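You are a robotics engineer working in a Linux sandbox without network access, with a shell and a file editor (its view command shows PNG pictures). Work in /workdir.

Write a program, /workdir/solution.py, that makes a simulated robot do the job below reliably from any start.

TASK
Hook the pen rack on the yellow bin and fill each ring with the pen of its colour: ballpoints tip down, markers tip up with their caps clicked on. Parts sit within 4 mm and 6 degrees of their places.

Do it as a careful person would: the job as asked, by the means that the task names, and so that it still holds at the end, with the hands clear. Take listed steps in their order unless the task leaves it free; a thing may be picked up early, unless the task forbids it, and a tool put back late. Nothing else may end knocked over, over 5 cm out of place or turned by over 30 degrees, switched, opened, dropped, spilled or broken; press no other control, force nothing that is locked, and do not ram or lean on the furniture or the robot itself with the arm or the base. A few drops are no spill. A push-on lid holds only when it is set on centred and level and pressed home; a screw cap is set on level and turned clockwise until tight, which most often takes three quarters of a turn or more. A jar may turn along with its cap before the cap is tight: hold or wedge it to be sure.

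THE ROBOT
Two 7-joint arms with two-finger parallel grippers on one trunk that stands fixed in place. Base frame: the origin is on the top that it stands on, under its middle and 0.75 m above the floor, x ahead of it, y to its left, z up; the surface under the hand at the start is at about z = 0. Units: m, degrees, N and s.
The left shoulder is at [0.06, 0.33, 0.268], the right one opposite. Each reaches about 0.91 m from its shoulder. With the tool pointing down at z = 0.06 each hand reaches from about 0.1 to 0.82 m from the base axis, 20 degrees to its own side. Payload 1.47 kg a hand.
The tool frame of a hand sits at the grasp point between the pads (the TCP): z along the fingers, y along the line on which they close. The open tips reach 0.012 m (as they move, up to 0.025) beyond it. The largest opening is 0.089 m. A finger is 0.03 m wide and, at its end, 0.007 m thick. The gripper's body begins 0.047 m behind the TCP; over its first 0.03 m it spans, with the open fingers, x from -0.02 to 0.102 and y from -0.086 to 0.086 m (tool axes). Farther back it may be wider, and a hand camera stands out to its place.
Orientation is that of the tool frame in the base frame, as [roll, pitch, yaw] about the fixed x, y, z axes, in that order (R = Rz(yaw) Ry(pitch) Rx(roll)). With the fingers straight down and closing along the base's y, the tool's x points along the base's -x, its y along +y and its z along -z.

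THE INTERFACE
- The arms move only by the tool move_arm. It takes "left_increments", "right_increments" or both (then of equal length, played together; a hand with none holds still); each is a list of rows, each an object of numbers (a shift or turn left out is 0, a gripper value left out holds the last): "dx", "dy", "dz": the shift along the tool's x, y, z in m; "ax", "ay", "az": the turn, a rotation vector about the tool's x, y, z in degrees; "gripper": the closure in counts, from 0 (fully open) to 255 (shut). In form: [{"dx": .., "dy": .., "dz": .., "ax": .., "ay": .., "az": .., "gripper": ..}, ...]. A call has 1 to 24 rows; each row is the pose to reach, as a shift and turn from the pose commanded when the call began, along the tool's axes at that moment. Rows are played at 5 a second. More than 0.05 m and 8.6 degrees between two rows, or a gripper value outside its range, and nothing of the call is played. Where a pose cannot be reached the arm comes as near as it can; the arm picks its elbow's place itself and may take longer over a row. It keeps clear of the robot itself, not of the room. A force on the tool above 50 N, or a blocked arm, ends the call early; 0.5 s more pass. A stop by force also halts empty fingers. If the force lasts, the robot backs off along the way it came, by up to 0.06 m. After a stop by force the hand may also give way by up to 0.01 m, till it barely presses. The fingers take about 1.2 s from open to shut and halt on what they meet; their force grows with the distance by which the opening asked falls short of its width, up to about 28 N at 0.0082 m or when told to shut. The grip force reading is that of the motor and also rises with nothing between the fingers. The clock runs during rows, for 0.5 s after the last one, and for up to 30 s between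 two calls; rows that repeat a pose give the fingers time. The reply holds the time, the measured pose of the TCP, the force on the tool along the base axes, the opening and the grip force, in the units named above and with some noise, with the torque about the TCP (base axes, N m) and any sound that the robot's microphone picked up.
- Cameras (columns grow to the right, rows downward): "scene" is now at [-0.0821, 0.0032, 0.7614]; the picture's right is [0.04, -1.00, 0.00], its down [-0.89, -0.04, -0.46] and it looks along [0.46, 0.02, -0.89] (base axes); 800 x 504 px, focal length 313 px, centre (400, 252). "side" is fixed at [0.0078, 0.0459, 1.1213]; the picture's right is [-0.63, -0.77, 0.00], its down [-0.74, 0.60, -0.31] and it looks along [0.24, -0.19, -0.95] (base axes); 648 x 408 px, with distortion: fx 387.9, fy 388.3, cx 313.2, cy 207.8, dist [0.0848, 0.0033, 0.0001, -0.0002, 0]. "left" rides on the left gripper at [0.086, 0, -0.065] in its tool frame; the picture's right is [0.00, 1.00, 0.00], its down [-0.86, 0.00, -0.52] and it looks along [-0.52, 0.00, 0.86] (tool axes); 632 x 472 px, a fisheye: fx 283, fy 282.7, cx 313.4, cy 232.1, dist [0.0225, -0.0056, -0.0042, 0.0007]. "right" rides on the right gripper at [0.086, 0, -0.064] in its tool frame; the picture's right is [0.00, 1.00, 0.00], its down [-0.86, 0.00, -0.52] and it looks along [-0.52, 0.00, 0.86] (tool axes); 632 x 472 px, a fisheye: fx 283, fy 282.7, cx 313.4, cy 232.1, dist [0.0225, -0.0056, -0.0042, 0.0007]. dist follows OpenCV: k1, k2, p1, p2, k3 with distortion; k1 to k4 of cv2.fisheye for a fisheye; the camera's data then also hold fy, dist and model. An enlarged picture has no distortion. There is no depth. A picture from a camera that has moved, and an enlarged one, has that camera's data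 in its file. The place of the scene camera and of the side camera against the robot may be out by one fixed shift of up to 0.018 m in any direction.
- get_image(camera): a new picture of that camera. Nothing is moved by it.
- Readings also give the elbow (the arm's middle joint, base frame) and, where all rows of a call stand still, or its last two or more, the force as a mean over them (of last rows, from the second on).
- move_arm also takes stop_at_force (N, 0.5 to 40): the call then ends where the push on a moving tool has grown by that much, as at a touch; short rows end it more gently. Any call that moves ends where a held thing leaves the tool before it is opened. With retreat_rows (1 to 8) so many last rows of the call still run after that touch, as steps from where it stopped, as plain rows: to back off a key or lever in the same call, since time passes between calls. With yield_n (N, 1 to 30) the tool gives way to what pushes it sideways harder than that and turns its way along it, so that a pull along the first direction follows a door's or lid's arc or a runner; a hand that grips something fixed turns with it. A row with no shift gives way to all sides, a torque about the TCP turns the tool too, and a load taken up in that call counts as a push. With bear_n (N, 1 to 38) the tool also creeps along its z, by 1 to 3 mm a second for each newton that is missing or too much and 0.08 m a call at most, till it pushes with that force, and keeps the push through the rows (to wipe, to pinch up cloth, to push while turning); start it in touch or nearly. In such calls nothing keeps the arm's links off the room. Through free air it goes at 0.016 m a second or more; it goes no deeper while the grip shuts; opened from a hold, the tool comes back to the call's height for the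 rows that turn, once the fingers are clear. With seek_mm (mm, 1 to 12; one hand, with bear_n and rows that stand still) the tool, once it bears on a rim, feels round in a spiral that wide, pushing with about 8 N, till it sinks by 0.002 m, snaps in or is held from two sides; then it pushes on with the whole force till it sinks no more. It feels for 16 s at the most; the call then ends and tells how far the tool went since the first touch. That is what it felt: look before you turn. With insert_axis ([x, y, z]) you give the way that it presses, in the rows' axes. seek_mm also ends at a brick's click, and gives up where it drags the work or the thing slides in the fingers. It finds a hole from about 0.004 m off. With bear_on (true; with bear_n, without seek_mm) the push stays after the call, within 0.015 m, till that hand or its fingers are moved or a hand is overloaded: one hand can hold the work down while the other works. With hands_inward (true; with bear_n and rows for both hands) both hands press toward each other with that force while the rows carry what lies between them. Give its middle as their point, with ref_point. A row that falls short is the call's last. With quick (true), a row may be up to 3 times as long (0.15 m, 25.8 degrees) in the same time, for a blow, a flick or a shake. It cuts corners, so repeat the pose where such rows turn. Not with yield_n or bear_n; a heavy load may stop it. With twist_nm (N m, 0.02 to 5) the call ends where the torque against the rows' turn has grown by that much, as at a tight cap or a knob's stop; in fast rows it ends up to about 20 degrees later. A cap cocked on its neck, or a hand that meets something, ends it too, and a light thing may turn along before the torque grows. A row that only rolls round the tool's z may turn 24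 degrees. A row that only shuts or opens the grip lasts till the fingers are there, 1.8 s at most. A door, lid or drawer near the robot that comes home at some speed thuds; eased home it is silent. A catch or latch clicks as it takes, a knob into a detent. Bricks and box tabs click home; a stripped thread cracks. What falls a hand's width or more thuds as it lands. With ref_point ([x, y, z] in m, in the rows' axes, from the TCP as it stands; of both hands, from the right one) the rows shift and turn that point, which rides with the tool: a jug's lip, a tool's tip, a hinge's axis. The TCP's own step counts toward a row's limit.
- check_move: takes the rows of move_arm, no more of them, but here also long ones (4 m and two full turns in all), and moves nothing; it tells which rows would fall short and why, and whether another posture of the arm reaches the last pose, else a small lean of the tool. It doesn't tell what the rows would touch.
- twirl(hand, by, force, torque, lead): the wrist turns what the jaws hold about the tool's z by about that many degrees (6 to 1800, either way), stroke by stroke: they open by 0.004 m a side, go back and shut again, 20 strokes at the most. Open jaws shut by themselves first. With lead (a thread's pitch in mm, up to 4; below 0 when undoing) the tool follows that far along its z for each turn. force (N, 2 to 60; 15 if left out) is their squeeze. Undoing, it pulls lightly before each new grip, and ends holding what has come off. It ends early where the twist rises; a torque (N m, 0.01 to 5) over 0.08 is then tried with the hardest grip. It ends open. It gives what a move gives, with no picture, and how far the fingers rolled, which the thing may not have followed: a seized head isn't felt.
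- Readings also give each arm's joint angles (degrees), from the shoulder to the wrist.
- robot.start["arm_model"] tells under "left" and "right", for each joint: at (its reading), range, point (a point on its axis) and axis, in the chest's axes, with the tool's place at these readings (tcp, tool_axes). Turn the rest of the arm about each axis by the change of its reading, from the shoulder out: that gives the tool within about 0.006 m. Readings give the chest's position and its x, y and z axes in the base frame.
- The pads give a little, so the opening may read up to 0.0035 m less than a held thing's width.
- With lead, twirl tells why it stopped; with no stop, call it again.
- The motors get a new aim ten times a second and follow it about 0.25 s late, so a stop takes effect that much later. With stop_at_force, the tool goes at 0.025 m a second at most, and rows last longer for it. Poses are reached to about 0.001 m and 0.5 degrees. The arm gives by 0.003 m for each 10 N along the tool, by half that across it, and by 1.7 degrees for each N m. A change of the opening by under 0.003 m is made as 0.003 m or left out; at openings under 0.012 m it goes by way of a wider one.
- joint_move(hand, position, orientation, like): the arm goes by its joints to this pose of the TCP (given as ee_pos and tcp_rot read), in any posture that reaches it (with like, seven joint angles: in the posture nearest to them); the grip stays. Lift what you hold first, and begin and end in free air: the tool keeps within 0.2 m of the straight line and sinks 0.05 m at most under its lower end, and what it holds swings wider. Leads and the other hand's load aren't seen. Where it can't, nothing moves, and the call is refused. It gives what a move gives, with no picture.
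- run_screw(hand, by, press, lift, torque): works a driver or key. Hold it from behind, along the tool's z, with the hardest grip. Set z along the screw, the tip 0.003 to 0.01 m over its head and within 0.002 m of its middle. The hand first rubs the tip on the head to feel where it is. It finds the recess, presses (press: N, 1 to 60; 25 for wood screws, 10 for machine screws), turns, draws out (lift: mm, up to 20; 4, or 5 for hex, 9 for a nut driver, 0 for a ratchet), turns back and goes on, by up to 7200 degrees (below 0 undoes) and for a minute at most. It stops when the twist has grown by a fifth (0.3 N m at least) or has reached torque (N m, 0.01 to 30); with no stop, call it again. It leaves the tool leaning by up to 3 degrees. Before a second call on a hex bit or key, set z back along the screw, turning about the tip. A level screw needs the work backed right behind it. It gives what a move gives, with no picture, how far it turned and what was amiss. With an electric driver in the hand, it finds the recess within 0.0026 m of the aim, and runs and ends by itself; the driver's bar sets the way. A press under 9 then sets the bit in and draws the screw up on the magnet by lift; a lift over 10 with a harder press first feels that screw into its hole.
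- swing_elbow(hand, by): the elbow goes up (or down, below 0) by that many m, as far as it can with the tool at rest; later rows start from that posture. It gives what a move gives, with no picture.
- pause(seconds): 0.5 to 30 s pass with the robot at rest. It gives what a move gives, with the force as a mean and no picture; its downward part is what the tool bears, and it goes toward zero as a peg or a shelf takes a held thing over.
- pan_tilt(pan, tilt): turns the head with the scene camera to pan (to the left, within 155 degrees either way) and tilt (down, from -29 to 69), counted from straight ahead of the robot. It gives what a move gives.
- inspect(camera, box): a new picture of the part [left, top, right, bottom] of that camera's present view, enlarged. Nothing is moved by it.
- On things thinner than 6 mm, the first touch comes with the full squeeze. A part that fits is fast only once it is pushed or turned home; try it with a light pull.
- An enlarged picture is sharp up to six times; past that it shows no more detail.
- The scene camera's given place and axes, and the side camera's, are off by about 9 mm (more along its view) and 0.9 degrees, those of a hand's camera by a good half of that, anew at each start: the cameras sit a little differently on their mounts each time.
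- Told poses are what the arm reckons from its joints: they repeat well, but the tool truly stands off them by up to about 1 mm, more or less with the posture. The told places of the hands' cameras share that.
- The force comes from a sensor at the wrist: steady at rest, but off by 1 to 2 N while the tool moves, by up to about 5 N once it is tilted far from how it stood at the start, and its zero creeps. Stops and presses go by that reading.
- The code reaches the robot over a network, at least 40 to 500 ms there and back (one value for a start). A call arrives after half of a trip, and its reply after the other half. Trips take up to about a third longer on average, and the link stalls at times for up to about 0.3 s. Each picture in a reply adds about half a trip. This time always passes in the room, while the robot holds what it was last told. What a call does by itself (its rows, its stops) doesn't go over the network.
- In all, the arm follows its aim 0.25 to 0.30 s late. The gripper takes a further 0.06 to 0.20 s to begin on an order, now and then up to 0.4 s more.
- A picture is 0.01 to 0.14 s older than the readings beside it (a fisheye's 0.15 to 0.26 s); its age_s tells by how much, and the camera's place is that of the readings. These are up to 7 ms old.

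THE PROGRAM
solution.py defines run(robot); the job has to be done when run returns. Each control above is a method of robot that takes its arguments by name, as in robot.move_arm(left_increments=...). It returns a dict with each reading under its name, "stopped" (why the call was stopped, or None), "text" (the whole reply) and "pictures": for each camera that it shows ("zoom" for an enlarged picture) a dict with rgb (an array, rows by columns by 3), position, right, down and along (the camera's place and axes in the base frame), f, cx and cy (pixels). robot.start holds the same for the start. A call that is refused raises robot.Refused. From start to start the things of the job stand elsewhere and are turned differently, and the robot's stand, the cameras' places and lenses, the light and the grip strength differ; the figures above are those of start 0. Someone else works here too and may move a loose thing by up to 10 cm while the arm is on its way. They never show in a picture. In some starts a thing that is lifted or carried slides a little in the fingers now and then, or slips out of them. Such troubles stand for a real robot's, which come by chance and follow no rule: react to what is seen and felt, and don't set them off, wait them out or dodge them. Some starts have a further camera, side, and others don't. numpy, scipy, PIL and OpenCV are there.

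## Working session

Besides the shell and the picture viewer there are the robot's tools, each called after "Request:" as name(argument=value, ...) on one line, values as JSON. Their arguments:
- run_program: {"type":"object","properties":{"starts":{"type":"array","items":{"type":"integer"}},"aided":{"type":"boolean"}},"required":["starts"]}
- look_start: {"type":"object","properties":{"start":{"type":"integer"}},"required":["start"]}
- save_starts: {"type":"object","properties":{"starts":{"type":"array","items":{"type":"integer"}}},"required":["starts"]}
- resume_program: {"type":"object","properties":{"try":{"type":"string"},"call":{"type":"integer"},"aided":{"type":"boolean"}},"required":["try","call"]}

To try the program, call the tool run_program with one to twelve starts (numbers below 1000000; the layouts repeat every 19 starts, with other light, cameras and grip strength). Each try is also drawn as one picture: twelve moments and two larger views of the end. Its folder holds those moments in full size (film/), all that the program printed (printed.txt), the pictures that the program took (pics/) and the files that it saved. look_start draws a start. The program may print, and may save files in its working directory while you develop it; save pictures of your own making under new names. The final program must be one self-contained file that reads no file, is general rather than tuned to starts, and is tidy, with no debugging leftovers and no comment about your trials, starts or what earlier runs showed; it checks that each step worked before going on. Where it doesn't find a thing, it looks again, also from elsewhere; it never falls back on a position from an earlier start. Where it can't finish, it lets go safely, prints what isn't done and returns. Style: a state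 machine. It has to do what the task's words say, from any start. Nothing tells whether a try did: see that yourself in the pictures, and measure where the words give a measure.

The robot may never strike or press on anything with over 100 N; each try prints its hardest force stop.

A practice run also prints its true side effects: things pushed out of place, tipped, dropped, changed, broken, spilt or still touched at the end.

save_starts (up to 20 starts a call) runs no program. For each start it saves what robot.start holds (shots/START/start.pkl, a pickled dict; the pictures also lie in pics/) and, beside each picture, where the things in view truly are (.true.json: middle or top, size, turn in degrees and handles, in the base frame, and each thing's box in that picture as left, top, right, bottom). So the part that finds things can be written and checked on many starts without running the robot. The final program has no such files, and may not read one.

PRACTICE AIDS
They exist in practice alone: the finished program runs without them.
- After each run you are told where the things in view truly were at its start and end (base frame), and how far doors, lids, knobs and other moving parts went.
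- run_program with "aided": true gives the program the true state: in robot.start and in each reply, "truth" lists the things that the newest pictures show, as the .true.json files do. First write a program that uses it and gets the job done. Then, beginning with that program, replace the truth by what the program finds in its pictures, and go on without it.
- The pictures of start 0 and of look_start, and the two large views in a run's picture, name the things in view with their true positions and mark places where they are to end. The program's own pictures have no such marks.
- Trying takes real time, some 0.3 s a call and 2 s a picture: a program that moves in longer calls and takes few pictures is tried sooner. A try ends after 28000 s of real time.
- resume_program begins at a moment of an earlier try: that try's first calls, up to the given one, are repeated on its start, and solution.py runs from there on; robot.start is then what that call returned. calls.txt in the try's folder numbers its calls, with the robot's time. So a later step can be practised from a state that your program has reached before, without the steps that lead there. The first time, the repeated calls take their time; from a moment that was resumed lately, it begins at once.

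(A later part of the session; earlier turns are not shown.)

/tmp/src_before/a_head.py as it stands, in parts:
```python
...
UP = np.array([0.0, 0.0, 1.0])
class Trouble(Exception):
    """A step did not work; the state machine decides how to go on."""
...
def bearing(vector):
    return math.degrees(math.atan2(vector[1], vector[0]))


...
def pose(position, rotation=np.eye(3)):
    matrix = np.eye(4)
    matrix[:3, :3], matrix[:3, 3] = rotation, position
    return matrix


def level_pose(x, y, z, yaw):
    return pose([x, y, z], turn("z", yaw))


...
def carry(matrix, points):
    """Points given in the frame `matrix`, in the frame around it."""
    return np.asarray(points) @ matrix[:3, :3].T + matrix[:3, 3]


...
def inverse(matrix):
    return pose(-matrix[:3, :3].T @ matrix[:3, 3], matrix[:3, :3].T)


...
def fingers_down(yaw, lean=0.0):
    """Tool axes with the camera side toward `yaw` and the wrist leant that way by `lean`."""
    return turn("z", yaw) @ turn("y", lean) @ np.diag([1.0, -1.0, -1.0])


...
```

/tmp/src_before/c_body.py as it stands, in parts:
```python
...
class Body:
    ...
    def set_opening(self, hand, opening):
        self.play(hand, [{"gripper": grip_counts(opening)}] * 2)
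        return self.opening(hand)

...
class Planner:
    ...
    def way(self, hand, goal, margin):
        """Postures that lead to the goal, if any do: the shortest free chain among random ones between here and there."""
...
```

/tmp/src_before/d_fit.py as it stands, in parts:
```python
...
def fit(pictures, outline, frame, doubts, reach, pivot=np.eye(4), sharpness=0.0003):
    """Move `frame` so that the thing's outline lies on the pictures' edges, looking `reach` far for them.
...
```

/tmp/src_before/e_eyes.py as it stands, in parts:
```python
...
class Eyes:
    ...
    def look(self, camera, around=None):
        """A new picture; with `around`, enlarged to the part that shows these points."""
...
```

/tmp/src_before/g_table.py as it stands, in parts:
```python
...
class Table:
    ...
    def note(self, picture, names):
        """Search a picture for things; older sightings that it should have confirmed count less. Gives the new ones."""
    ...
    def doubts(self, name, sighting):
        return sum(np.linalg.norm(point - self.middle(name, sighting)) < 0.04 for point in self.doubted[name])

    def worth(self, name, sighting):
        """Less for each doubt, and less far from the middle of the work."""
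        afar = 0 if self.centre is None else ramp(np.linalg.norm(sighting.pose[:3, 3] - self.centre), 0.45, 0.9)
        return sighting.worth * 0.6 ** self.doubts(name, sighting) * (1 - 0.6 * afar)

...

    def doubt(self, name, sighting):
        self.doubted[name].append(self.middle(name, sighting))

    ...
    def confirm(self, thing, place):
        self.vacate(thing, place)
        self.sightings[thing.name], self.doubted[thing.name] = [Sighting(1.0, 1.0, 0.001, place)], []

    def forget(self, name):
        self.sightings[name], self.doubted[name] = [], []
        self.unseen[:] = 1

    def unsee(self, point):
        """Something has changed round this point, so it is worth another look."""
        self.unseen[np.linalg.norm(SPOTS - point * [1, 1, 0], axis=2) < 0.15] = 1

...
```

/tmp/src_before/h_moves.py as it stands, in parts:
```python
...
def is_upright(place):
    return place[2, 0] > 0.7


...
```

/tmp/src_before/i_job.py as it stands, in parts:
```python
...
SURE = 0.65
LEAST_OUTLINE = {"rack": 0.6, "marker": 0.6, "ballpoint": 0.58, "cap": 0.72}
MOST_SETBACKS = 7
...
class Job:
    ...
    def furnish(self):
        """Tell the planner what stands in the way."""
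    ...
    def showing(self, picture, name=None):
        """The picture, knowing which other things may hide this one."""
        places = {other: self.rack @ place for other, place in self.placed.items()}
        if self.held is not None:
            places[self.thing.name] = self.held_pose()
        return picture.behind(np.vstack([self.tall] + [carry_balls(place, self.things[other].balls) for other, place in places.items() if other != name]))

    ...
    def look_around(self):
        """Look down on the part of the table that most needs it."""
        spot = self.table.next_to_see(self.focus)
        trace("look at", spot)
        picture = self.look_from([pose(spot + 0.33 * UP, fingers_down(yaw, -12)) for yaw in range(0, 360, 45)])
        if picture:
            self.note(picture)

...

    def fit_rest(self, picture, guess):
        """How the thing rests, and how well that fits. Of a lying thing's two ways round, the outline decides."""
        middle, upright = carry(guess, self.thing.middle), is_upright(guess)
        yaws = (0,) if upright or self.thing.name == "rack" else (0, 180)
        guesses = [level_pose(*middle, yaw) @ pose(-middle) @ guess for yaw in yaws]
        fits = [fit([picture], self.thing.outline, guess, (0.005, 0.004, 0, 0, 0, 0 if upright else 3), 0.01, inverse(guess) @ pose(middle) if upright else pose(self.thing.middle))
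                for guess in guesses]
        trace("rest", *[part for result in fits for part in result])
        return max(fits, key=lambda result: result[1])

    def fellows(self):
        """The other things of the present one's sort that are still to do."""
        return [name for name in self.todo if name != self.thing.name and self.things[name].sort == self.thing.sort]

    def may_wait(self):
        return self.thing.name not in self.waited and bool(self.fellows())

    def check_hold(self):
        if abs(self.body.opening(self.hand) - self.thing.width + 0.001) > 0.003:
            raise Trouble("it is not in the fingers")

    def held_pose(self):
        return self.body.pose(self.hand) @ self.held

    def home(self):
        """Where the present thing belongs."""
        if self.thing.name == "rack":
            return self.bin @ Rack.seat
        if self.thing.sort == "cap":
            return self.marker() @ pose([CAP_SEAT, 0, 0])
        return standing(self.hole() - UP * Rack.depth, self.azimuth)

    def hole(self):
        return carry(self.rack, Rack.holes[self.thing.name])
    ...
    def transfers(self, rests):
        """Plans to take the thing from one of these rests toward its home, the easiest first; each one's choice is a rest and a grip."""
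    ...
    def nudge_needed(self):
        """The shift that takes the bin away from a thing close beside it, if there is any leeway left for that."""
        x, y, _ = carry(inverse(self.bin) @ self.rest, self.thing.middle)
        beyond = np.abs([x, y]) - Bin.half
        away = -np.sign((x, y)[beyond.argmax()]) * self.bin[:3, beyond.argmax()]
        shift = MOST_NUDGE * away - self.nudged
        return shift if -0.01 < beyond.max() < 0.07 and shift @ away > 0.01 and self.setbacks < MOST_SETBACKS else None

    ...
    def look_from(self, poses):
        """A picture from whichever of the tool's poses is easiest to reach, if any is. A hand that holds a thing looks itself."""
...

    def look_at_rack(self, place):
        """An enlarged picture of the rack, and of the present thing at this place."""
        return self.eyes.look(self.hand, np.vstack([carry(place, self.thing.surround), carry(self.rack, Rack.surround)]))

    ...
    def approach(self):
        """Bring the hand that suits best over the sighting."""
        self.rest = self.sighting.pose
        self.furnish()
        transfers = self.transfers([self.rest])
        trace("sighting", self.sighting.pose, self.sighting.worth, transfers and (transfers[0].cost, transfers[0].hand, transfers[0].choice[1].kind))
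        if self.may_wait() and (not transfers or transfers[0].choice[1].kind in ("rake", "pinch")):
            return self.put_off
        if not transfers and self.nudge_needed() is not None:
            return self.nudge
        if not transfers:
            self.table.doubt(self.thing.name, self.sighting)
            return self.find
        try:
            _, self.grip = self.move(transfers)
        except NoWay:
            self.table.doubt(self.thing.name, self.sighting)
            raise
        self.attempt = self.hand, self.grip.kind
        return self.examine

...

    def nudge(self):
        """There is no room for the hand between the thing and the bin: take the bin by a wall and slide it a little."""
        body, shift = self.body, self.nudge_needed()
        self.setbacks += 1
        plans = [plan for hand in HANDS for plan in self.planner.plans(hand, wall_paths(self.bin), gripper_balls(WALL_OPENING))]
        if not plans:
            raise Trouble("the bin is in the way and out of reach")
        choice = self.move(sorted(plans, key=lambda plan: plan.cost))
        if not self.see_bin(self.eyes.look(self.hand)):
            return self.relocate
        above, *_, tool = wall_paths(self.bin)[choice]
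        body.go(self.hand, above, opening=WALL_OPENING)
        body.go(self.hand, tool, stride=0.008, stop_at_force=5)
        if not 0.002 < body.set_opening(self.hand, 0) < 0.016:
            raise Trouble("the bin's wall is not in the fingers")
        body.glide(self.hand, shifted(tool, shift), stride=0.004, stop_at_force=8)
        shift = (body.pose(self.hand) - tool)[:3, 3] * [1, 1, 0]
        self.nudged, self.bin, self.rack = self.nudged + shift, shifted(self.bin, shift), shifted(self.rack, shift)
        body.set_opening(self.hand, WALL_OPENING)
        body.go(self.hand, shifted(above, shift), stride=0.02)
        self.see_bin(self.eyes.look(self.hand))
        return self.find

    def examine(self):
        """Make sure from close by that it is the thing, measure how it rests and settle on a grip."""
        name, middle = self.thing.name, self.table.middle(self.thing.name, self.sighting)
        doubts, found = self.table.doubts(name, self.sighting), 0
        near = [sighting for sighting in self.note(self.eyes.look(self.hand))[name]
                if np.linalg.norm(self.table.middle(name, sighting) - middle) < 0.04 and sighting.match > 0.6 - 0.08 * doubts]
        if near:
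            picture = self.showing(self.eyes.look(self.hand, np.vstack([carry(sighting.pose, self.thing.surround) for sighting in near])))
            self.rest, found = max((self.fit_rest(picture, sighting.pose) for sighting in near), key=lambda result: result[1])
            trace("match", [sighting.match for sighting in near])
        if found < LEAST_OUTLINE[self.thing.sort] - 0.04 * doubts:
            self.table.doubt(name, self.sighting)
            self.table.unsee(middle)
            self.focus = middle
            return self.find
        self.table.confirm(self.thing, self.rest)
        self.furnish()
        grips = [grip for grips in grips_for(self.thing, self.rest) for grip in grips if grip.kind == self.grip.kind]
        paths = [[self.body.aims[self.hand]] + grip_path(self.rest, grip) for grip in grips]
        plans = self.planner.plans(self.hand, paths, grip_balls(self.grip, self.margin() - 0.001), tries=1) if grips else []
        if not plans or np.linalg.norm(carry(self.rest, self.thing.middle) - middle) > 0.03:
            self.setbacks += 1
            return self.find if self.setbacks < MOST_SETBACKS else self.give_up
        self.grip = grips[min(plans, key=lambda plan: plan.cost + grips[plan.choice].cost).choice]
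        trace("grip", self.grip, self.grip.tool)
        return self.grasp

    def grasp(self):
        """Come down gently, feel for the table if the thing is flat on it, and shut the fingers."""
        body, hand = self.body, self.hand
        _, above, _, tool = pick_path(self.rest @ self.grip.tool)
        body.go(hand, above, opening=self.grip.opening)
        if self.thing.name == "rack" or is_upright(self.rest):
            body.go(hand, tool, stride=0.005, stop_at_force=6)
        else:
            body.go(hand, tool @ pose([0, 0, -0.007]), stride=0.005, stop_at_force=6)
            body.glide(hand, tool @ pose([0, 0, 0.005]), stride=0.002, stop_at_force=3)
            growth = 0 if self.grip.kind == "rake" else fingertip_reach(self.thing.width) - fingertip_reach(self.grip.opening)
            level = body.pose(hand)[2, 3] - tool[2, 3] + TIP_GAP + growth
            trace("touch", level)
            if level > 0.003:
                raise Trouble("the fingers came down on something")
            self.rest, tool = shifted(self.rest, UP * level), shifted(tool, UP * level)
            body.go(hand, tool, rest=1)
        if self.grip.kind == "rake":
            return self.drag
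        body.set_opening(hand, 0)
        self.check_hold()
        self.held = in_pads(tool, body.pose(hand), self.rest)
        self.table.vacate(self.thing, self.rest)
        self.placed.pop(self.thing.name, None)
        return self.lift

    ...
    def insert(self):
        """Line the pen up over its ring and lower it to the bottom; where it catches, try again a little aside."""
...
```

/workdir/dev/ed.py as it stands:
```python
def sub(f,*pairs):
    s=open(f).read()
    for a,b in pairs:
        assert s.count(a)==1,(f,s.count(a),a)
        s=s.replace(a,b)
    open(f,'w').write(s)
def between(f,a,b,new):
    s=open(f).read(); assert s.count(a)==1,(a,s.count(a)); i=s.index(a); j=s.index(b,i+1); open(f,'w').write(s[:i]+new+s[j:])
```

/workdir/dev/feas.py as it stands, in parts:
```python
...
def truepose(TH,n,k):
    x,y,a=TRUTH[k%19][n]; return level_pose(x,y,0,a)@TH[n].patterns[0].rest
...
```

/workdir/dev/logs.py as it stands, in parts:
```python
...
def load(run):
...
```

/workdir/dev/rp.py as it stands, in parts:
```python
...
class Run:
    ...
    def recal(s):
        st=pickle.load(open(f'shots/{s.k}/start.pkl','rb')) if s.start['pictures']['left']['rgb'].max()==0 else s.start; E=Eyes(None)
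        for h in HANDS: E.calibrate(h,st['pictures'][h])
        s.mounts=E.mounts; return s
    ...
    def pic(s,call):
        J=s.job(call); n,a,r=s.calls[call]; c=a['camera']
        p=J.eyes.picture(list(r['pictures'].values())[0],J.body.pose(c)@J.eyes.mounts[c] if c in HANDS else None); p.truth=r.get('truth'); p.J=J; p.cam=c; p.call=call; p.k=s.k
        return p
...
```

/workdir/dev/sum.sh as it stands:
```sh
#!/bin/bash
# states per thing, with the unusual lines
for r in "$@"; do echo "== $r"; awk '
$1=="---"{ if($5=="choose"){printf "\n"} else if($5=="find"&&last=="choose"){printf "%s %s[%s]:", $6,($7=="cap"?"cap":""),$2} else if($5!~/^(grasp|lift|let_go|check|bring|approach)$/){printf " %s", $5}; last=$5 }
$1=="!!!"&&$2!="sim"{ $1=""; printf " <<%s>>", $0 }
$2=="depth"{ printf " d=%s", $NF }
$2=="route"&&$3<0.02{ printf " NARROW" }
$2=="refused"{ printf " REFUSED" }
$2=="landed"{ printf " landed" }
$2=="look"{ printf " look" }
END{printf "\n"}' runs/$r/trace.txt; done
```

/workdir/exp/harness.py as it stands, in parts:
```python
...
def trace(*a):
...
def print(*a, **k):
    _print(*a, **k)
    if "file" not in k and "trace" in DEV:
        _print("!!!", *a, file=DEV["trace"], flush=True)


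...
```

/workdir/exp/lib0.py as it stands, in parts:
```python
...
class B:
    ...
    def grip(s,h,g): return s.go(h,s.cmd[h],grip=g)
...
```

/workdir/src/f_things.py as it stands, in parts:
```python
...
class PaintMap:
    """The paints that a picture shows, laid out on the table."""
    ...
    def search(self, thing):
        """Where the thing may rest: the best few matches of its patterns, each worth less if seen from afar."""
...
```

View /workdir/dev/m.png

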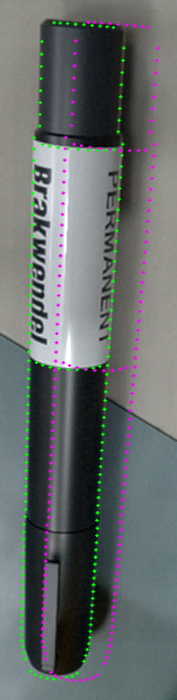

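```bash
cd /workdir; cat > /tmp/t2.py <<'EOF'
import sys,time; sys.path.insert(0,'dev')
from rp import *
from feas import truepose
D=sum((pickle.load(open(f,'rb')) for f in sorted(glob.glob('/tmp/exam_*.pkl'))),[])
RS={}; part=int(sys.argv[1])
for rn,n,name,true,res in D:
    if name in('rack','white','orange','teal') or 'cap' in name or not true: continue
    if hash(rn[-1]+rn[:3])%1 or (int(rn[:3])+int(rn[-1]))%2!=part: continue
    R=RS.setdefault(rn,None) or Run(rn).recal(); RS[rn]=R
    cs=[c for c in range(n+1,n+6) if c in R.calls and R.calls[c][0] in('inspect','get_image')]; p,z=R.pic(cs[0]),R.pic(cs[1]); th=z.J.things[name]
    T=truepose(z.J.things,name,R.k); s=min(PaintMap(p).search(th),key=lambda s:np.linalg.norm(carry(s.pose,th.middle)-carry(T,th.middle)))
    g=s.pose
    if g[:3,0]@T[:3,0]<0: m=carry(g,th.middle); g=level_pose(*m,180)@pose(-m)@g
    M=pose(th.middle); e=lambda P:(lambda d:f"({d[0,3]*1000:.1f},{d[1,3]*1000:.1f},{bearing(d[:3,0]):.1f})")(inverse(T@M)@P@M)
    out=f"{rn[:3]}/{R.k} {n} {name} s{e(g)}"; t=time.time()
    for reach,offs in((0.01,(0,)),(0.005,(0,)),(0.005,(0.003,-0.003)),(0.003,(0,0.003,-0.003))):
        pl,f=max((fit([z],th.outline,g@pose([0,a,0]),(0.005,0.004,0,0,0,3),reach,M) for a in offs),key=lambda r:r[1]); out+=f" | {f:.2f}{e(pl)}"
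    print(out,f"{(time.time()-t)/7:.2f}",flush=True)
EOF
(timeout 500 python3 /tmp/t2.py 0 > /tmp/x1.txt 2>&1 &); timeout 500 python3 /tmp/t2.py 1 > /tmp/x2.txt 2>&1; sleep 15; cat /tmp/x1.txt /tmp/x2.txt
```

```text
032/8 53 black s(0.5,2.2,4.0) | 0.61(-0.5,5.8,-0.4) | 0.60(-0.5,5.8,-0.4) | 0.89(-0.5,0.2,0.2) | 0.89(-0.5,0.3,0.2) 0.07
032/8 134 purple s(-5.6,-3.6,47.0) | 0.88(0.7,0.4,43.7) | 0.88(0.7,0.4,43.7) | 0.87(0.7,0.4,43.7) | 0.48(-6.1,-6.0,43.7) 0.08
032/8 193 black s(1.7,-3.9,0.0) | 0.85(-1.2,0.2,0.4) | 0.85(-1.2,0.2,0.4) | 0.84(-1.2,0.2,0.4) | 0.84(-1.2,0.2,0.4) 0.08
032/8 309 red s(2.6,-1.0,-2.0) | 0.74(2.3,1.4,-0.4) | 0.74(2.3,1.4,-0.4) | 0.72(2.3,1.4,-0.4) | 0.73(2.4,1.4,-0.4) 0.09
032/8 349 blue s(1.9,-2.1,-2.0) | 0.69(2.3,0.6,-0.2) | 0.69(2.3,0.6,-0.2) | 0.70(2.3,0.6,-0.2) | 0.70(2.3,0.6,-0.2) 0.10
032/8 474 clear s(-5.3,-5.3,-3.0) | 0.73(-0.9,-7.1,-4.5) | 0.73(-0.9,-7.1,-4.5) | 0.72(-0.9,-7.1,-4.5) | 0.74(-0.9,-7.1,-4.5) 0.10
030/4 43 black s(-4.3,2.4,1.0) | 0.83(1.0,0.4,-0.1) | 0.83(1.0,0.4,-0.1) | 0.83(0.9,0.3,-0.1) | 0.83(1.0,0.4,-0.1) 0.08
030/4 208 purple s(-9.3,2.8,-1.0) | 0.91(-0.8,0.0,-0.3) | 0.90(-0.8,0.0,-0.3) | 0.90(-0.8,0.0,-0.3) | 0.56(-11.4,0.1,-0.3) 0.07
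030/4 349 red s(0.3,1.1,-3.0) | 0.78(1.1,2.1,-0.6) | 0.78(1.1,2.0,-0.5) | 0.79(1.1,2.0,-0.5) | 0.79(1.1,2.0,-0.5) 0.09
030/4 411 blue s(0.1,-0.3,-3.0) | 0.75(1.3,1.7,-0.2) | 0.76(1.3,1.7,-0.2) | 0.76(1.3,1.7,-0.2) | 0.77(1.3,1.7,-0.2) 0.09
030/4 442 clear s(-2.5,3.3,-3.0) | 0.76(0.8,1.9,-0.3) | 0.74(0.7,1.9,-0.3) | 0.75(0.8,1.9,-0.3) | 0.76(0.8,1.9,-0.3) 0.09
027/7 51 black s(-5.0,2.8,-2.0) | 0.90(0.3,0.3,-0.5) | 0.91(0.2,0.2,-0.4) | 0.93(0.3,0.2,-0.4) | 0.92(0.2,0.2,-0.5) 0.08
027/7 159 purple s(-4.8,1.1,0.0) | 0.86(0.6,0.5,0.1) | 0.86(0.6,0.5,0.1) | 0.86(0.6,0.5,0.1) | 0.86(0.7,0.6,0.1) 0.07
027/7 243 red s(0.5,-0.5,0.0) | 0.76(0.7,0.5,-0.3) | 0.75(0.7,0.5,-0.3) | 0.76(0.7,0.5,-0.3) | 0.76(0.7,0.5,-0.3) 0.08
027/7 304 blue s(-1.6,-0.6,-3.0) | 0.84(0.4,1.0,-0.6) | 0.84(0.4,1.1,-0.6) | 0.84(0.5,1.1,-0.6) | 0.85(0.5,1.0,-0.6) 0.09
027/7 338 clear s(0.1,0.6,3.0) | 0.64(1.6,1.4,0.0) | 0.63(1.6,1.4,0.1) | 0.63(1.6,1.4,0.1) | 0.63(1.6,1.4,0.1) 0.09
025/1 156 purple s(-7.2,2.6,1.0) | 0.87(-0.1,-0.6,0.4) | 0.87(-0.1,-0.6,0.4) | 0.86(-0.1,-0.6,0.4) | 0.49(-8.4,-0.6,0.4) 0.07
025/1 310 red s(2.1,-0.1,-3.0) | 0.68(0.9,1.3,-1.1) | 0.69(0.9,1.3,-1.1) | 0.68(0.9,1.3,-1.1) | 0.70(1.0,1.3,-1.0) 0.09
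025/1 376 blue s(1.2,0.1,-2.0) | 0.69(1.6,1.3,-0.2) | 0.72(1.6,1.3,-0.2) | 0.71(1.6,1.2,-0.2) | 0.72(1.6,1.3,-0.2) 0.09
025/1 436 clear s(-2.5,0.5,-1.0) | 0.67(0.3,1.5,-1.0) | 0.66(0.3,1.5,-1.0) | 0.67(0.3,1.5,-1.0) | 0.67(0.3,1.5,-1.0) 0.09
032/9 56 black s(-6.5,3.1,4.0) | 0.78(-0.0,-0.1,-0.3) | 0.80(-0.0,-0.1,-0.3) | 0.78(-0.0,-0.1,-0.3) | 0.79(-0.1,-0.1,-0.3) 0.07
032/9 186 purple s(-8.3,0.8,3.0) | 0.80(-0.9,-0.9,-0.2) | 0.81(-0.9,-0.9,-0.2) | 0.81(-0.9,-0.9,-0.2) | 0.51(-10.2,-1.0,0.1) 0.08
032/9 287 red s(0.5,4.1,0.0) | 0.73(0.5,1.3,-0.8) | 0.74(0.4,1.3,-0.8) | 0.74(0.4,1.3,-0.8) | 0.74(0.4,1.3,-0.8) 0.09
032/9 364 blue s(1.7,-0.4,-2.0) | 0.71(0.8,0.9,-0.6) | 0.70(0.8,0.9,-0.6) | 0.71(0.8,0.9,-0.6) | 0.70(0.7,0.9,-0.6) 0.09
032/9 433 clear s(-1.1,-0.4,-0.0) | 0.63(1.6,2.3,-0.1) | 0.63(1.6,2.3,-0.1) | 0.63(1.7,2.3,-0.1) | 0.63(1.7,2.3,-0.1) 0.09
032/9 523 clear s(2.3,0.4,4.0) | 0.63(1.5,1.9,0.1) | 0.63(1.5,1.9,0.0) | 0.63(1.5,1.9,0.1) | 0.63(1.5,1.9,0.1) 0.09
030/9 44 black s(-6.5,3.1,4.0) | 0.79(0.0,0.3,-0.2) | 0.81(0.0,0.3,-0.3) | 0.80(0.0,0.3,-0.3) | 0.80(0.0,0.3,-0.3) 0.07
030/9 174 purple s(-8.3,0.8,3.0) | 0.78(-0.8,-0.6,-0.2) | 0.79(-0.9,-0.6,-0.3) | 0.79(-0.8,-0.6,-0.3) | 0.80(-0.9,-0.6,-0.3) 0.07
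030/9 307 red s(5.9,39.4,-64.0) | 0.21(5.9,42.6,-63.7) | 0.22(6.0,42.9,-63.9) | 0.22(5.8,42.6,-63.7) | 0.23(5.9,42.9,-63.9) 0.09
030/9 437 blue s(1.7,-0.4,-2.0) | 0.66(1.0,1.0,-0.6) | 0.66(0.9,1.0,-0.6) | 0.67(1.0,1.0,-0.6) | 0.66(1.0,1.0,-0.6) 0.09
030/9 650 clear s(-1.5,-2.4,-0.0) | 0.61(1.6,1.6,-0.1) | 0.61(1.6,1.6,-0.0) | 0.62(1.6,1.6,-0.0) | 0.61(1.6,1.6,-0.1) 0.09
027/8 57 black s(-4.2,-0.5,-4.0) | 0.79(2.2,-0.6,0.4) | 0.78(2.2,-0.6,0.4) | 0.80(2.3,-0.6,0.4) | 0.80(2.2,-0.6,0.4) 0.08
027/8 165 purple s(-5.5,-4.2,43.0) | 0.87(0.8,0.7,43.6) | 0.84(0.8,0.7,43.6) | 0.86(0.8,0.7,43.6) | 0.51(-6.1,-5.8,43.7) 0.07
027/8 248 red s(2.6,-1.1,-2.0) | 0.66(2.7,1.5,-0.4) | 0.68(2.7,1.4,-0.4) | 0.67(2.6,1.5,-0.4) | 0.68(2.7,1.5,-0.4) 0.10
027/8 346 blue s(1.9,-2.1,-2.0) | 0.69(2.6,0.5,-0.2) | 0.68(2.5,0.5,-0.2) | 0.68(2.5,0.5,-0.2) | 0.68(2.6,0.5,-0.2) 0.09
027/8 393 clear s(-2.9,2.0,1.0) | 0.83(2.0,0.1,-0.6) | 0.82(2.0,0.1,-0.6) | 0.83(2.0,0.1,-0.6) | 0.84(2.0,0.1,-0.5) 0.09
```

```bash
cd /workdir; cp /tmp/src_before/f_things.py src/f_things.py; cat > /tmp/e2.py <<'EOF'
import sys; sys.path.insert(0,'dev')
from ed import *
J='src/i_job.py'
between(J,'    def fit_rest(self, picture, guess):','    def fellows(self):','''    def fit_rest(self, picture, guess):
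        """How the thing rests, and how well that fits. Of a lying thing's two ways round, the outline decides.
        Its shadow or a gleam on it may pass for its edge, so the fit begins from either side too."""
        middle, upright = carry(guess, self.thing.middle), is_upright(guess)
        yaws = (0,) if upright or self.thing.name == "rack" else (0, 180)
        starts = [(level_pose(*middle, yaw) @ pose(-middle) @ guess @ pose([0, aside, 0]), reach)
                  for yaw in yaws for aside, reach in ((0, 0.01), (0.003, 0.005), (-0.003, 0.005))]
        pivot = pose(self.thing.middle, guess[:3, :3].T if upright else np.eye(3))
        fits = [fit([picture], self.thing.outline, start, (0.005, 0.004, 0, 0, 0, 0 if upright else 3), reach, pivot) for start, reach in starts]
        trace("rest", max(fits, key=lambda result: result[1])[0], [found for _, found in fits])
        return max(fits, key=lambda result: result[1])

    def recognise(self, picture):
        """See from close by whether the sighting is the thing, and measure how that rests. Otherwise doubt the sighting."""
        name, middle, found = self.thing.name, self.table.middle(self.thing.name, self.sighting), 0
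        near = [sighting for sighting in self.note(picture)[name]
                if np.linalg.norm(self.table.middle(name, sighting) - middle) < 0.04 and sighting.match > 0.5]
        if near:
            picture = self.showing(self.eyes.look(self.hand, np.vstack([carry(sighting.pose, self.thing.surround) for sighting in near])))
            self.rest, found = max((self.fit_rest(picture, sighting.pose) for sighting in near), key=lambda result: result[1])
        lack = LEAST_OUTLINE[self.thing.sort] - 0.04 * min(2, len(self.table.doubts(name, self.sighting))) - found
        trace("match", [sighting.match for sighting in near], lack)
        if lack <= 0:
            self.table.confirm(self.thing, self.rest)
            self.furnish()
            return True
        self.table.doubt(name, self.sighting, 0.7 if lack < 0.12 else 0.35)
        if self.sighting.worth > SURE and not near:
            self.focus = middle
            self.table.unsee(middle)
        return False

''')
between(J,'''        if not transfers and self.nudge_needed() is not None:''','''        try:
            _, self.grip = self.move''','''        if not transfers:
            return self.peer
''')
sub(J,('''        except NoWay:
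            self.table.doubt(self.thing.name, self.sighting)
''','''        except NoWay:
            self.table.doubt(self.thing.name, self.sighting, 0.7)
'''),
('''    def nudge(self):
''','''    def peer(self):
        """No hand can get at the sighting: see from above whether it is the thing, and if so whether the bin is in its way."""
        picture = self.look_down_on(self.table.middle(self.thing.name, self.sighting) + 0.2 * UP)
        if not picture:
            self.table.doubt(self.thing.name, self.sighting, 0.35)
        elif self.recognise(picture) and not self.transfers([self.rest]):
            if self.nudge_needed() is None:
                raise Trouble("no hand can get at it")
            return self.nudge
        return self.find

    def nudge(self):
'''),
('''        picture = self.look_from([pose(spot + 0.33 * UP, fingers_down(yaw, -12)) for yaw in range(0, 360, 45)])
''','''        picture = self.look_down_on(spot + 0.33 * UP)
'''),
('''    def look_at_rack(self, place):''','''    def look_down_on(self, spot, height):
        return self.look_from([pose(spot + height * UP, fingers_down(yaw, -12)) for yaw in range(0, 360, 45)])

    def look_at_rack(self, place):'''),
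('self.look_down_on(spot + 0.33 * UP)','self.look_down_on(spot, 0.33)'),
('self.sighting) + 0.2 * UP)','self.sighting), 0.2)'),
('{"rack": 0.6, "marker": 0.6, "ballpoint": 0.58, "cap": 0.72}','{"rack": 0.7, "marker": 0.68, "ballpoint": 0.57, "cap": 0.8}'),
('''        body.set_opening(hand, 0)
        self.check_hold()
        self.held = in_pads''','''        if body.set_opening(hand, 0) < 0.002:
            self.table.forget(self.thing.name)
            self.table.doubt(self.thing.name, self.sighting, 0.7)
        self.check_hold()
        self.held = in_pads'''))
between(J,'    def examine(self):','        grips = [grip for grips in grips_for','''    def examine(self):
        """Make sure that it is the thing, and settle on a grip."""
        if not self.recognise(self.eyes.look(self.hand)):
            return self.find
''')
sub(J,('''np.linalg.norm(carry(self.rest, self.thing.middle) - middle) > 0.03:''','''np.linalg.norm(carry(self.rest, self.thing.middle) - self.table.middle(self.thing.name, self.sighting)) > 0.03:'''))
G='src/g_table.py'
sub(G,('''        return sum(np.linalg.norm(point - self.middle(name, sighting)) < 0.04 for point in self.doubted[name])''','''        """The shares of its worth that the doubts round a sighting leave to it."""
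        return [share for point, share in self.doubted[name] if np.linalg.norm(point - self.middle(name, sighting)) < 0.04]'''),
('sighting.worth * 0.6 ** self.doubts(name, sighting) *','sighting.worth * math.prod(self.doubts(name, sighting)) *'),
('''    def doubt(self, name, sighting):
        self.doubted[name].append(self.middle(name, sighting))''','''    def doubt(self, name, sighting, share):
        self.doubted[name].append((self.middle(name, sighting), share))'''))
EOF
python3 /tmp/e2.py && python3 dev/build.py && grep -n "pivot" src/i_job.py
```

```text
159:        pivot = pose(self.thing.middle, guess[:3, :3].T if upright else np.eye(3))
160:        fits = [fit([picture], self.thing.outline, start, (0.005, 0.004, 0, 0, 0, 0 if upright else 3), reach, pivot) for start, reach in starts]
```

Request:
run_program(starts=[201,207,198,204], aided=true)

```text
start 201: the program ran to its end; ended at 875 s after 445 calls; force stops 0; side effects: none; picture: runs/033_start201/film.png
truly, at the start (base frame, m): pen rack middle [0.493, 0.159, 0.038], turned -77.0 degrees; permanent marker middle [0.235, 0.093, 0.009], turned 25.0 degrees; chart marker middle [0.213, -0.235, 0.008], turned -174.0 degrees; chart marker middle [0.225, -0.295, 0.008], turned -106.0 degrees; chart marker middle [0.157, 0.24, 0.009], turned -120.0 degrees; ballpoint pen middle [0.281, 0.273, 0.005], turned 150.0 degrees; ballpoint pen middle [0.193, -0.057, 0.005], turned -172.0 degrees; ballpoint pen middle [0.423, 0.265, 0.005], turned -94.0 degrees; ballpoint pen middle [0.265, -0.08, 0.005], turned 5.0 degrees; marker cap middle [0.45, -0.293, 0.021], turned -55.0 degrees; marker cap middle [0.509, -0.076, 0.021], turned 99.0 degrees; parts bin middle [0.381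, -0.086, 0.055], turned -89.0 degrees; marker cap middle [0.258, 0.044, 0.01], turned 25.0 degrees; mains module middle [0.41, -0.38, 0.023], turned -90.0 degrees; blue pen button middle [0.353, 0.269, 0.005], slid to -0.0 (shut 0.0, open 0.005); jack carrier middle [0.33, -0.38, 0.023], turned -90.0 degrees
truly, at the end (base frame, m): pen rack middle [0.38, -0.017, 0.106], turned -90.0 degrees; permanent marker middle [0.328, 0.003, 0.14], turned 53.0 degrees; chart marker middle [0.362, 0.003, 0.14], turned 102.0 degrees; chart marker middle [0.398, 0.004, 0.14], turned 91.0 degrees; chart marker middle [0.433, 0.004, 0.14], turned 105.0 degrees; ballpoint pen middle [0.328, -0.056, 0.137], turned 121.0 degrees; ballpoint pen middle [0.363, -0.056, 0.137], turned 107.0 degrees; ballpoint pen middle [0.4, -0.055, 0.137], turned 136.0 degrees; ballpoint pen middle [0.433, -0.054, 0.137], turned 134.0 degrees; marker cap middle [0.362, 0.003, 0.194], turned -13.0 degrees; marker cap middle [0.398, 0.004, 0.194], turned 112.0 degrees
truly, parts that move: blue pen button slides from 0 (shut) to 5 (open) mm: -0 at the start, -0 to -0 on the way, -0 at the end; clear pen button slides from 0 (shut) to 5 (open) mm: -0 at the start, -0 to -0 on the way, -0 at the end; red pen button slides from 0 (shut) to 5 (open) mm: -0 at the start, -0 to -0 on the way, -0 at the end; cable box lid turns from 0 (shut) to 105 (open) degrees: -0 at the start, -0 to -0 on the way, -0 at the end; white pen button slides from 0 (shut) to 5 (open) mm: -0 at the start, -0 to -0 on the way, -0 at the end
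The rack is on the bin and all pens are in it.
sim 875 s, real 1089 s, calls 445

start 207: the program ran to its end; ended at 673 s after 455 calls; force stops 0; side effects: none; picture: runs/033_start207/film.png
truly, at the start (base frame, m): pen rack middle [0.449, -0.038, 0.038], turned 145.0 degrees; permanent marker middle [0.314, -0.256, 0.009], turned 60.0 degrees; chart marker middle [0.512, -0.519, 0.008], turned -124.0 degrees; chart marker middle [0.585, -0.558, 0.008], turned -137.0 degrees; chart marker middle [0.121, -0.232, 0.009], turned -45.0 degrees; ballpoint pen middle [0.226, -0.097, 0.005], turned -134.0 degrees; ballpoint pen middle [0.402, -0.422, 0.005], turned -129.0 degrees; ballpoint pen middle [0.315, -0.025, 0.005], turned -36.0 degrees; ballpoint pen middle [0.452, -0.382, 0.005], turned 43.0 degrees; marker cap middle [0.731, -0.387, 0.021], turned 139.0 degrees; marker cap middle [0.71, -0.347, 0.021], turned 90.0 degrees; white pen button middle [0.347, -0.379, 0.005], slid to -0.0 (shut 0.0, open 0.005); pen bin leaflet middle [0.735, 0.047, 0.133], turned -58.0 degrees; blue pen button middle [0.275, -0.082, 0.005], slid to -0.0 (shut 0.0, open 0.005); marker cap middle [0.361, -0.284, 0.01], turned 60.0 degrees; parts bin middle [0.542, -0.286, 0.055], turned -44.0 degrees
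truly, at the end (base frame, m): pen rack middle [0.494, -0.237, 0.106], turned -44.0 degrees; permanent marker middle [0.443, -0.261, 0.14], turned 151.0 degrees; chart marker middle [0.466, -0.236, 0.14], turned -74.0 degrees; chart marker middle [0.491, -0.211, 0.14], turned -44.0 degrees; chart marker middle [0.516, -0.186, 0.14], turned -43.0 degrees; ballpoint pen middle [0.489, -0.304, 0.137], turned 59.0 degrees; ballpoint pen middle [0.513, -0.279, 0.137], turned 106.0 degrees; ballpoint pen middle [0.538, -0.255, 0.137], turned 106.0 degrees; ballpoint pen middle [0.562, -0.228, 0.137], turned 134.0 degrees; marker cap middle [0.466, -0.236, 0.194], turned -127.0 degrees; marker cap middle [0.491, -0.211, 0.194], turned 145.0 degrees; highlighter cap middle [-0.099, 0.624, 0.009], turned 50.0 degrees; highlighter middle [-0.129, 0.578, 0.009], turned 50.0 degrees; pen pot middle [0.035, 0.502, 0.049], turned -45.0 degrees
truly, parts that move: white pen button slides from 0 (shut) to 5 (open) mm: -0 at the start, -0 to -0 on the way, -0 at the end; blue pen button slides from 0 (shut) to 5 (open) mm: -0 at the start, -0 to -0 on the way, -0 at the end; cable box lid turns from 0 (shut) to 105 (open) degrees: -0 at the start, -0 to -0 on the way, -0 at the end; red pen button slides from 0 (shut) to 5 (open) mm: -0 at the start, -0 to -0 on the way, -0 at the end; clear pen button slides from 0 (shut) to 5 (open) mm: -0 at the start, -0 to -0 on the way, -0 at the end
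The rack is on the bin and all pens are in it.
sim 673 s, real 916 s, calls 455

start 198: the program ran to its end; ended at 681 s after 459 calls; force stops 0; side effects: none; picture: runs/033_start198/film.png
truly, at the start (base frame, m): pen rack middle [0.45, 0.544, 0.038], turned -97.0 degrees; permanent marker middle [0.239, 0.505, 0.009], turned 26.0 degrees; chart marker middle [0.203, 0.175, 0.008], turned 175.0 degrees; chart marker middle [0.277, 0.101, 0.008], turned 129.0 degrees; chart marker middle [0.133, 0.635, 0.009], turned -113.0 degrees; ballpoint pen middle [0.277, 0.667, 0.005], turned 164.0 degrees; ballpoint pen middle [0.191, 0.301, 0.005], turned 165.0 degrees; ballpoint pen middle [0.404, 0.672, 0.005], turned -112.0 degrees; ballpoint pen middle [0.267, 0.337, 0.005], turned 5.0 degrees; marker cap middle [0.311, 0.152, 0.021], turned -150.0 degrees; marker cap middle [0.4, 0.12, 0.021], turned -176.0 degrees; mains module middle [0.41, 0.02, 0.023], turned -90.0 degrees; jack carrier middle [0.33, 0.02, 0.023], turned -90.0 degrees; jack carrier middle [0.41, -0.05, 0.023], turned -90.0 degrees; fuse module middle [0.33, -0.05, 0.023], turned -90.0 degrees; marker cap middle [0.112, 0.585, 0.009], turned -113.0 degrees
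truly, at the end (base frame, m): pen rack middle [0.416, 0.384, 0.106], turned -90.0 degrees; permanent marker middle [0.364, 0.404, 0.14], turned 8.0 degrees; chart marker middle [0.398, 0.405, 0.14], turned 105.0 degrees; chart marker middle [0.432, 0.404, 0.14], turned 90.0 degrees; chart marker middle [0.468, 0.405, 0.14], turned -60.0 degrees; ballpoint pen middle [0.366, 0.346, 0.137], turned 106.0 degrees; ballpoint pen middle [0.402, 0.344, 0.137], turned 91.0 degrees; ballpoint pen middle [0.437, 0.344, 0.137], turned 91.0 degrees; ballpoint pen middle [0.471, 0.344, 0.137], turned 73.0 degrees; marker cap middle [0.398, 0.405, 0.194], turned -52.0 degrees; marker cap middle [0.432, 0.404, 0.194], turned -122.0 degrees
truly, parts that move: blue pen button slides from 0 (shut) to 5 (open) mm: -0 at the start, -0 to -0 on the way, -0 at the end; cable box lid turns from 0 (shut) to 105 (open) degrees: -0 at the start, -0 to -0 on the way, -0 at the end; clear pen button slides from 0 (shut) to 5 (open) mm: -0 at the start, -0 to -0 on the way, -0 at the end; white pen button slides from 0 (shut) to 5 (open) mm: -0 at the start, -0 to -0 on the way, -0 at the end; red pen button slides from 0 (shut) to 5 (open) mm: -0 at the start, -0 to -0 on the way, -0 at the end
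The rack is on the bin and all pens are in it.
sim 681 s, real 929 s, calls 459

start 204: the program ran to its end; ended at 845 s after 460 calls; force stops 0; side effects: none; picture: runs/033_start204/film.png
truly, at the start (base frame, m): pen rack middle [0.472, 0.146, 0.038], turned -115.0 degrees; permanent marker middle [0.235, 0.088, 0.009], turned 20.0 degrees; chart marker middle [0.259, -0.248, 0.008], turned 175.0 degrees; chart marker middle [0.237, -0.302, 0.008], turned 118.0 degrees; chart marker middle [0.155, 0.226, 0.009], turned -73.0 degrees; ballpoint pen middle [0.268, 0.254, 0.005], turned 132.0 degrees; ballpoint pen middle [0.18, -0.097, 0.005], turned -152.0 degrees; ballpoint pen middle [0.473, 0.271, 0.005], turned -81.0 degrees; ballpoint pen middle [0.249, -0.116, 0.005], turned 3.0 degrees; marker cap middle [0.508, -0.264, 0.021], turned -60.0 degrees; marker cap middle [0.509, -0.149, 0.021], turned 65.0 degrees; parts bin middle [0.381, -0.086, 0.055], turned -89.0 degrees; mains module middle [0.41, -0.38, 0.023], turned -90.0 degrees; cable box lid middle [0.506, -0.1, -0.001], turned to -0.0 degrees (shut 0.0, open 105.0); jack carrier middle [0.33, -0.38, 0.023], turned -90.0 degrees; clear pen button middle [0.253, -0.186, 0.005], slid to -0.0 (shut 0.0, open 0.005)
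truly, at the end (base frame, m): pen rack middle [0.379, -0.016, 0.106], turned -89.0 degrees; permanent marker middle [0.326, 0.003, 0.14], turned -28.0 degrees; chart marker middle [0.361, 0.004, 0.14], turned -116.0 degrees; chart marker middle [0.396, 0.004, 0.14], turned 89.0 degrees; chart marker middle [0.432, 0.004, 0.14], turned -89.0 degrees; ballpoint pen middle [0.329, -0.055, 0.137], turned 121.0 degrees; ballpoint pen middle [0.362, -0.056, 0.137], turned 105.0 degrees; ballpoint pen middle [0.4, -0.058, 0.137], turned 104.0 degrees; ballpoint pen middle [0.435, -0.055, 0.137], turned 103.0 degrees; marker cap middle [0.361, 0.004, 0.194], turned -1.0 degrees; marker cap middle [0.396, 0.004, 0.194], turned 80.0 degrees
truly, parts that move: cable box lid turns from 0 (shut) to 105 (open) degrees: -0 at the start, -0 to -0 on the way, -0 at the end; clear pen button slides from 0 (shut) to 5 (open) mm: -0 at the start, -0 to -0 on the way, -0 at the end; white pen button slides from 0 (shut) to 5 (open) mm: -0 at the start, -0 to -0 on the way, -0 at the end; blue pen button slides from 0 (shut) to 5 (open) mm: -0 at the start, -0 to -0 on the way, -0 at the end; red pen button slides from 0 (shut) to 5 (open) mm: -0 at the start, -0 to -0 on the way, -0 at the end
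The rack is on the bin and all pens are in it.
sim 845 s, real 1062 s, calls 460
```

```bash
cd /workdir; dev/sum.sh 033_start201 033_start207 033_start198 033_start204; cat dev/ev.py; timeout 200 python3 dev/ev.py 033_start201 033_start207 033_start198 033_start204
```

```text
== 033_start201
 survey sweep look
rack [28]: examine hook
black [54]: examine insert d=0.0422]
teal [84]: look find look find look find look find look find look find examine insert d=0.0429]
orange [144]: examine insert d=0.0427]
purple [176]: examine insert d=]
orange cap[210]: examine press
purple cap[239]: examine press
red [268]: examine insert d=0.0164] d=]
white [303]: examine insert d=0.0412]
blue [336]: examine insert d=]
clear [371]: examine drag find examine insert d=0.0419]
 finish report << The rack is on the bin and all pens are in it.>>
== 033_start207
 survey sweep look
rack [28]: examine hook
black [54]: examine insert d=0.0395]
teal [83]: examine set_down find examine insert d=0.0419]
orange [141]: examine insert d=0.0421]
purple [180]: examine find examine insert d=0.0421]
orange cap[222]: examine press
purple cap[253]: examine press
red [281]: examine insert d=] d=0.0159] d=0.0155] d=0.0158] d=0.0155] d=0.0403]
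white [327]: examine insert d=0.0399]
blue [360]: examine insert d=0.0397]
clear [396]: examine drag find examine insert d=0.0154] d=]
 finish report << The rack is on the bin and all pens are in it.>>
== 033_start198
 survey sweep look
rack [27]: examine hook
black [52]: examine find examine REFUSED insert d=0.0419]
teal [96]: examine insert d=0.0417]
orange [129]: examine insert d=0.0427]
purple [161]: examine insert d=0.0425]
orange cap[191]: examine press
purple cap[219]: examine press
red [247]: examine insert d=0.0156] d=0.0404]
white [282]: examine find put_off
blue [291]: examine insert d=0.0162] d=0.0405]
clear [330]: put_off
white [330]: examine set_down find examine insert d=0.0409]
clear [387]: peer nudge find examine insert d=0.0398]
 finish report << The rack is on the bin and all pens are in it.>>
== 033_start204
 survey sweep look
rack [29]: examine hook
black [54]: examine REFUSED REFUSED insert d=-0.0002] d=0.0419]
teal [105]: examine insert d=]
orange [141]: examine insert d=0.0424]
purple [174]: examine find examine insert d=0.0425]
orange cap[216]: examine press
purple cap[245]: examine press
red [272]: examine insert d=0.0154] d=0.0398]
white [307]: examine insert d=0.0159] d=0.0401]
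blue [343]: look find examine insert d=0.0159] d=0.0404]
clear [381]: examine drag find examine REFUSED insert d=0.0404]
 finish report << The rack is on the bin and all pens are in it.>>
"""ev.py RUN...: events from truth: things that moved while not held, slides of held things, final tilts"""
import sys; sys.path.insert(0,'dev')
from rp import *
for name in sys.argv[1:]:
    R=Run(name); last=None; print('==',R.name)
    for c,(n,a,r) in R.calls.items():
        for t in r.get('truth') or []:
            if t['name']=='parts bin':
                k=(t['centre'],t['yaw'],t['tilt'])
                if last is None or np.linalg.norm(np.subtract(k[0],last[0]))>0.004: print('bin',c,n,k); last=k
    T={}
    for c,(n,a,r) in R.calls.items():
        for t in r.get('truth') or []:
            if 'pen button' in t['name']: T[t['name']]=t['axis']
    print({k.split()[0]:round(math.degrees(math.asin(min(1,np.hypot(*v[:2])))),1) for k,v in T.items()})
== 033_start201
bin 0 start ([0.381, -0.086, 0.055], -89.0, 0)
{'blue': 1.7, 'clear': 2.1, 'red': 0.0, 'white': 1.1}
== 033_start207
bin 0 start ([0.542, -0.286, 0.055], -44.0, 0)
bin 87 joint_move ([0.231, 0.801, 0.055], 138.0, 0)
bin 92 joint_move ([0.539, -0.284, 0.055], -44.0, 0)
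bin 145 joint_move ([0.231, 0.801, 0.055], 138.0, 0)
bin 151 joint_move ([0.539, -0.284, 0.055], -44.0, 0)
{'white': 2.1, 'blue': 5.1, 'red': 2.3, 'clear': 3.1}
== 033_start198
bin 10 joint_move ([0.381, 0.314, 0.055], -89.0, 0)
bin 44 move_arm ([0.381, 0.318, 0.055], -89.0, 0)
bin 408 move_arm ([0.417, 0.318, 0.055], -90.0, 0)
{'blue': 3.4, 'clear': 1.7, 'white': 3.1, 'red': 3.7}
== 033_start204
bin 0 start ([0.381, -0.086, 0.055], -89.0, 0)
{'clear': 0.6, 'white': 2.3, 'blue': 3.2, 'red': 1.8}
```

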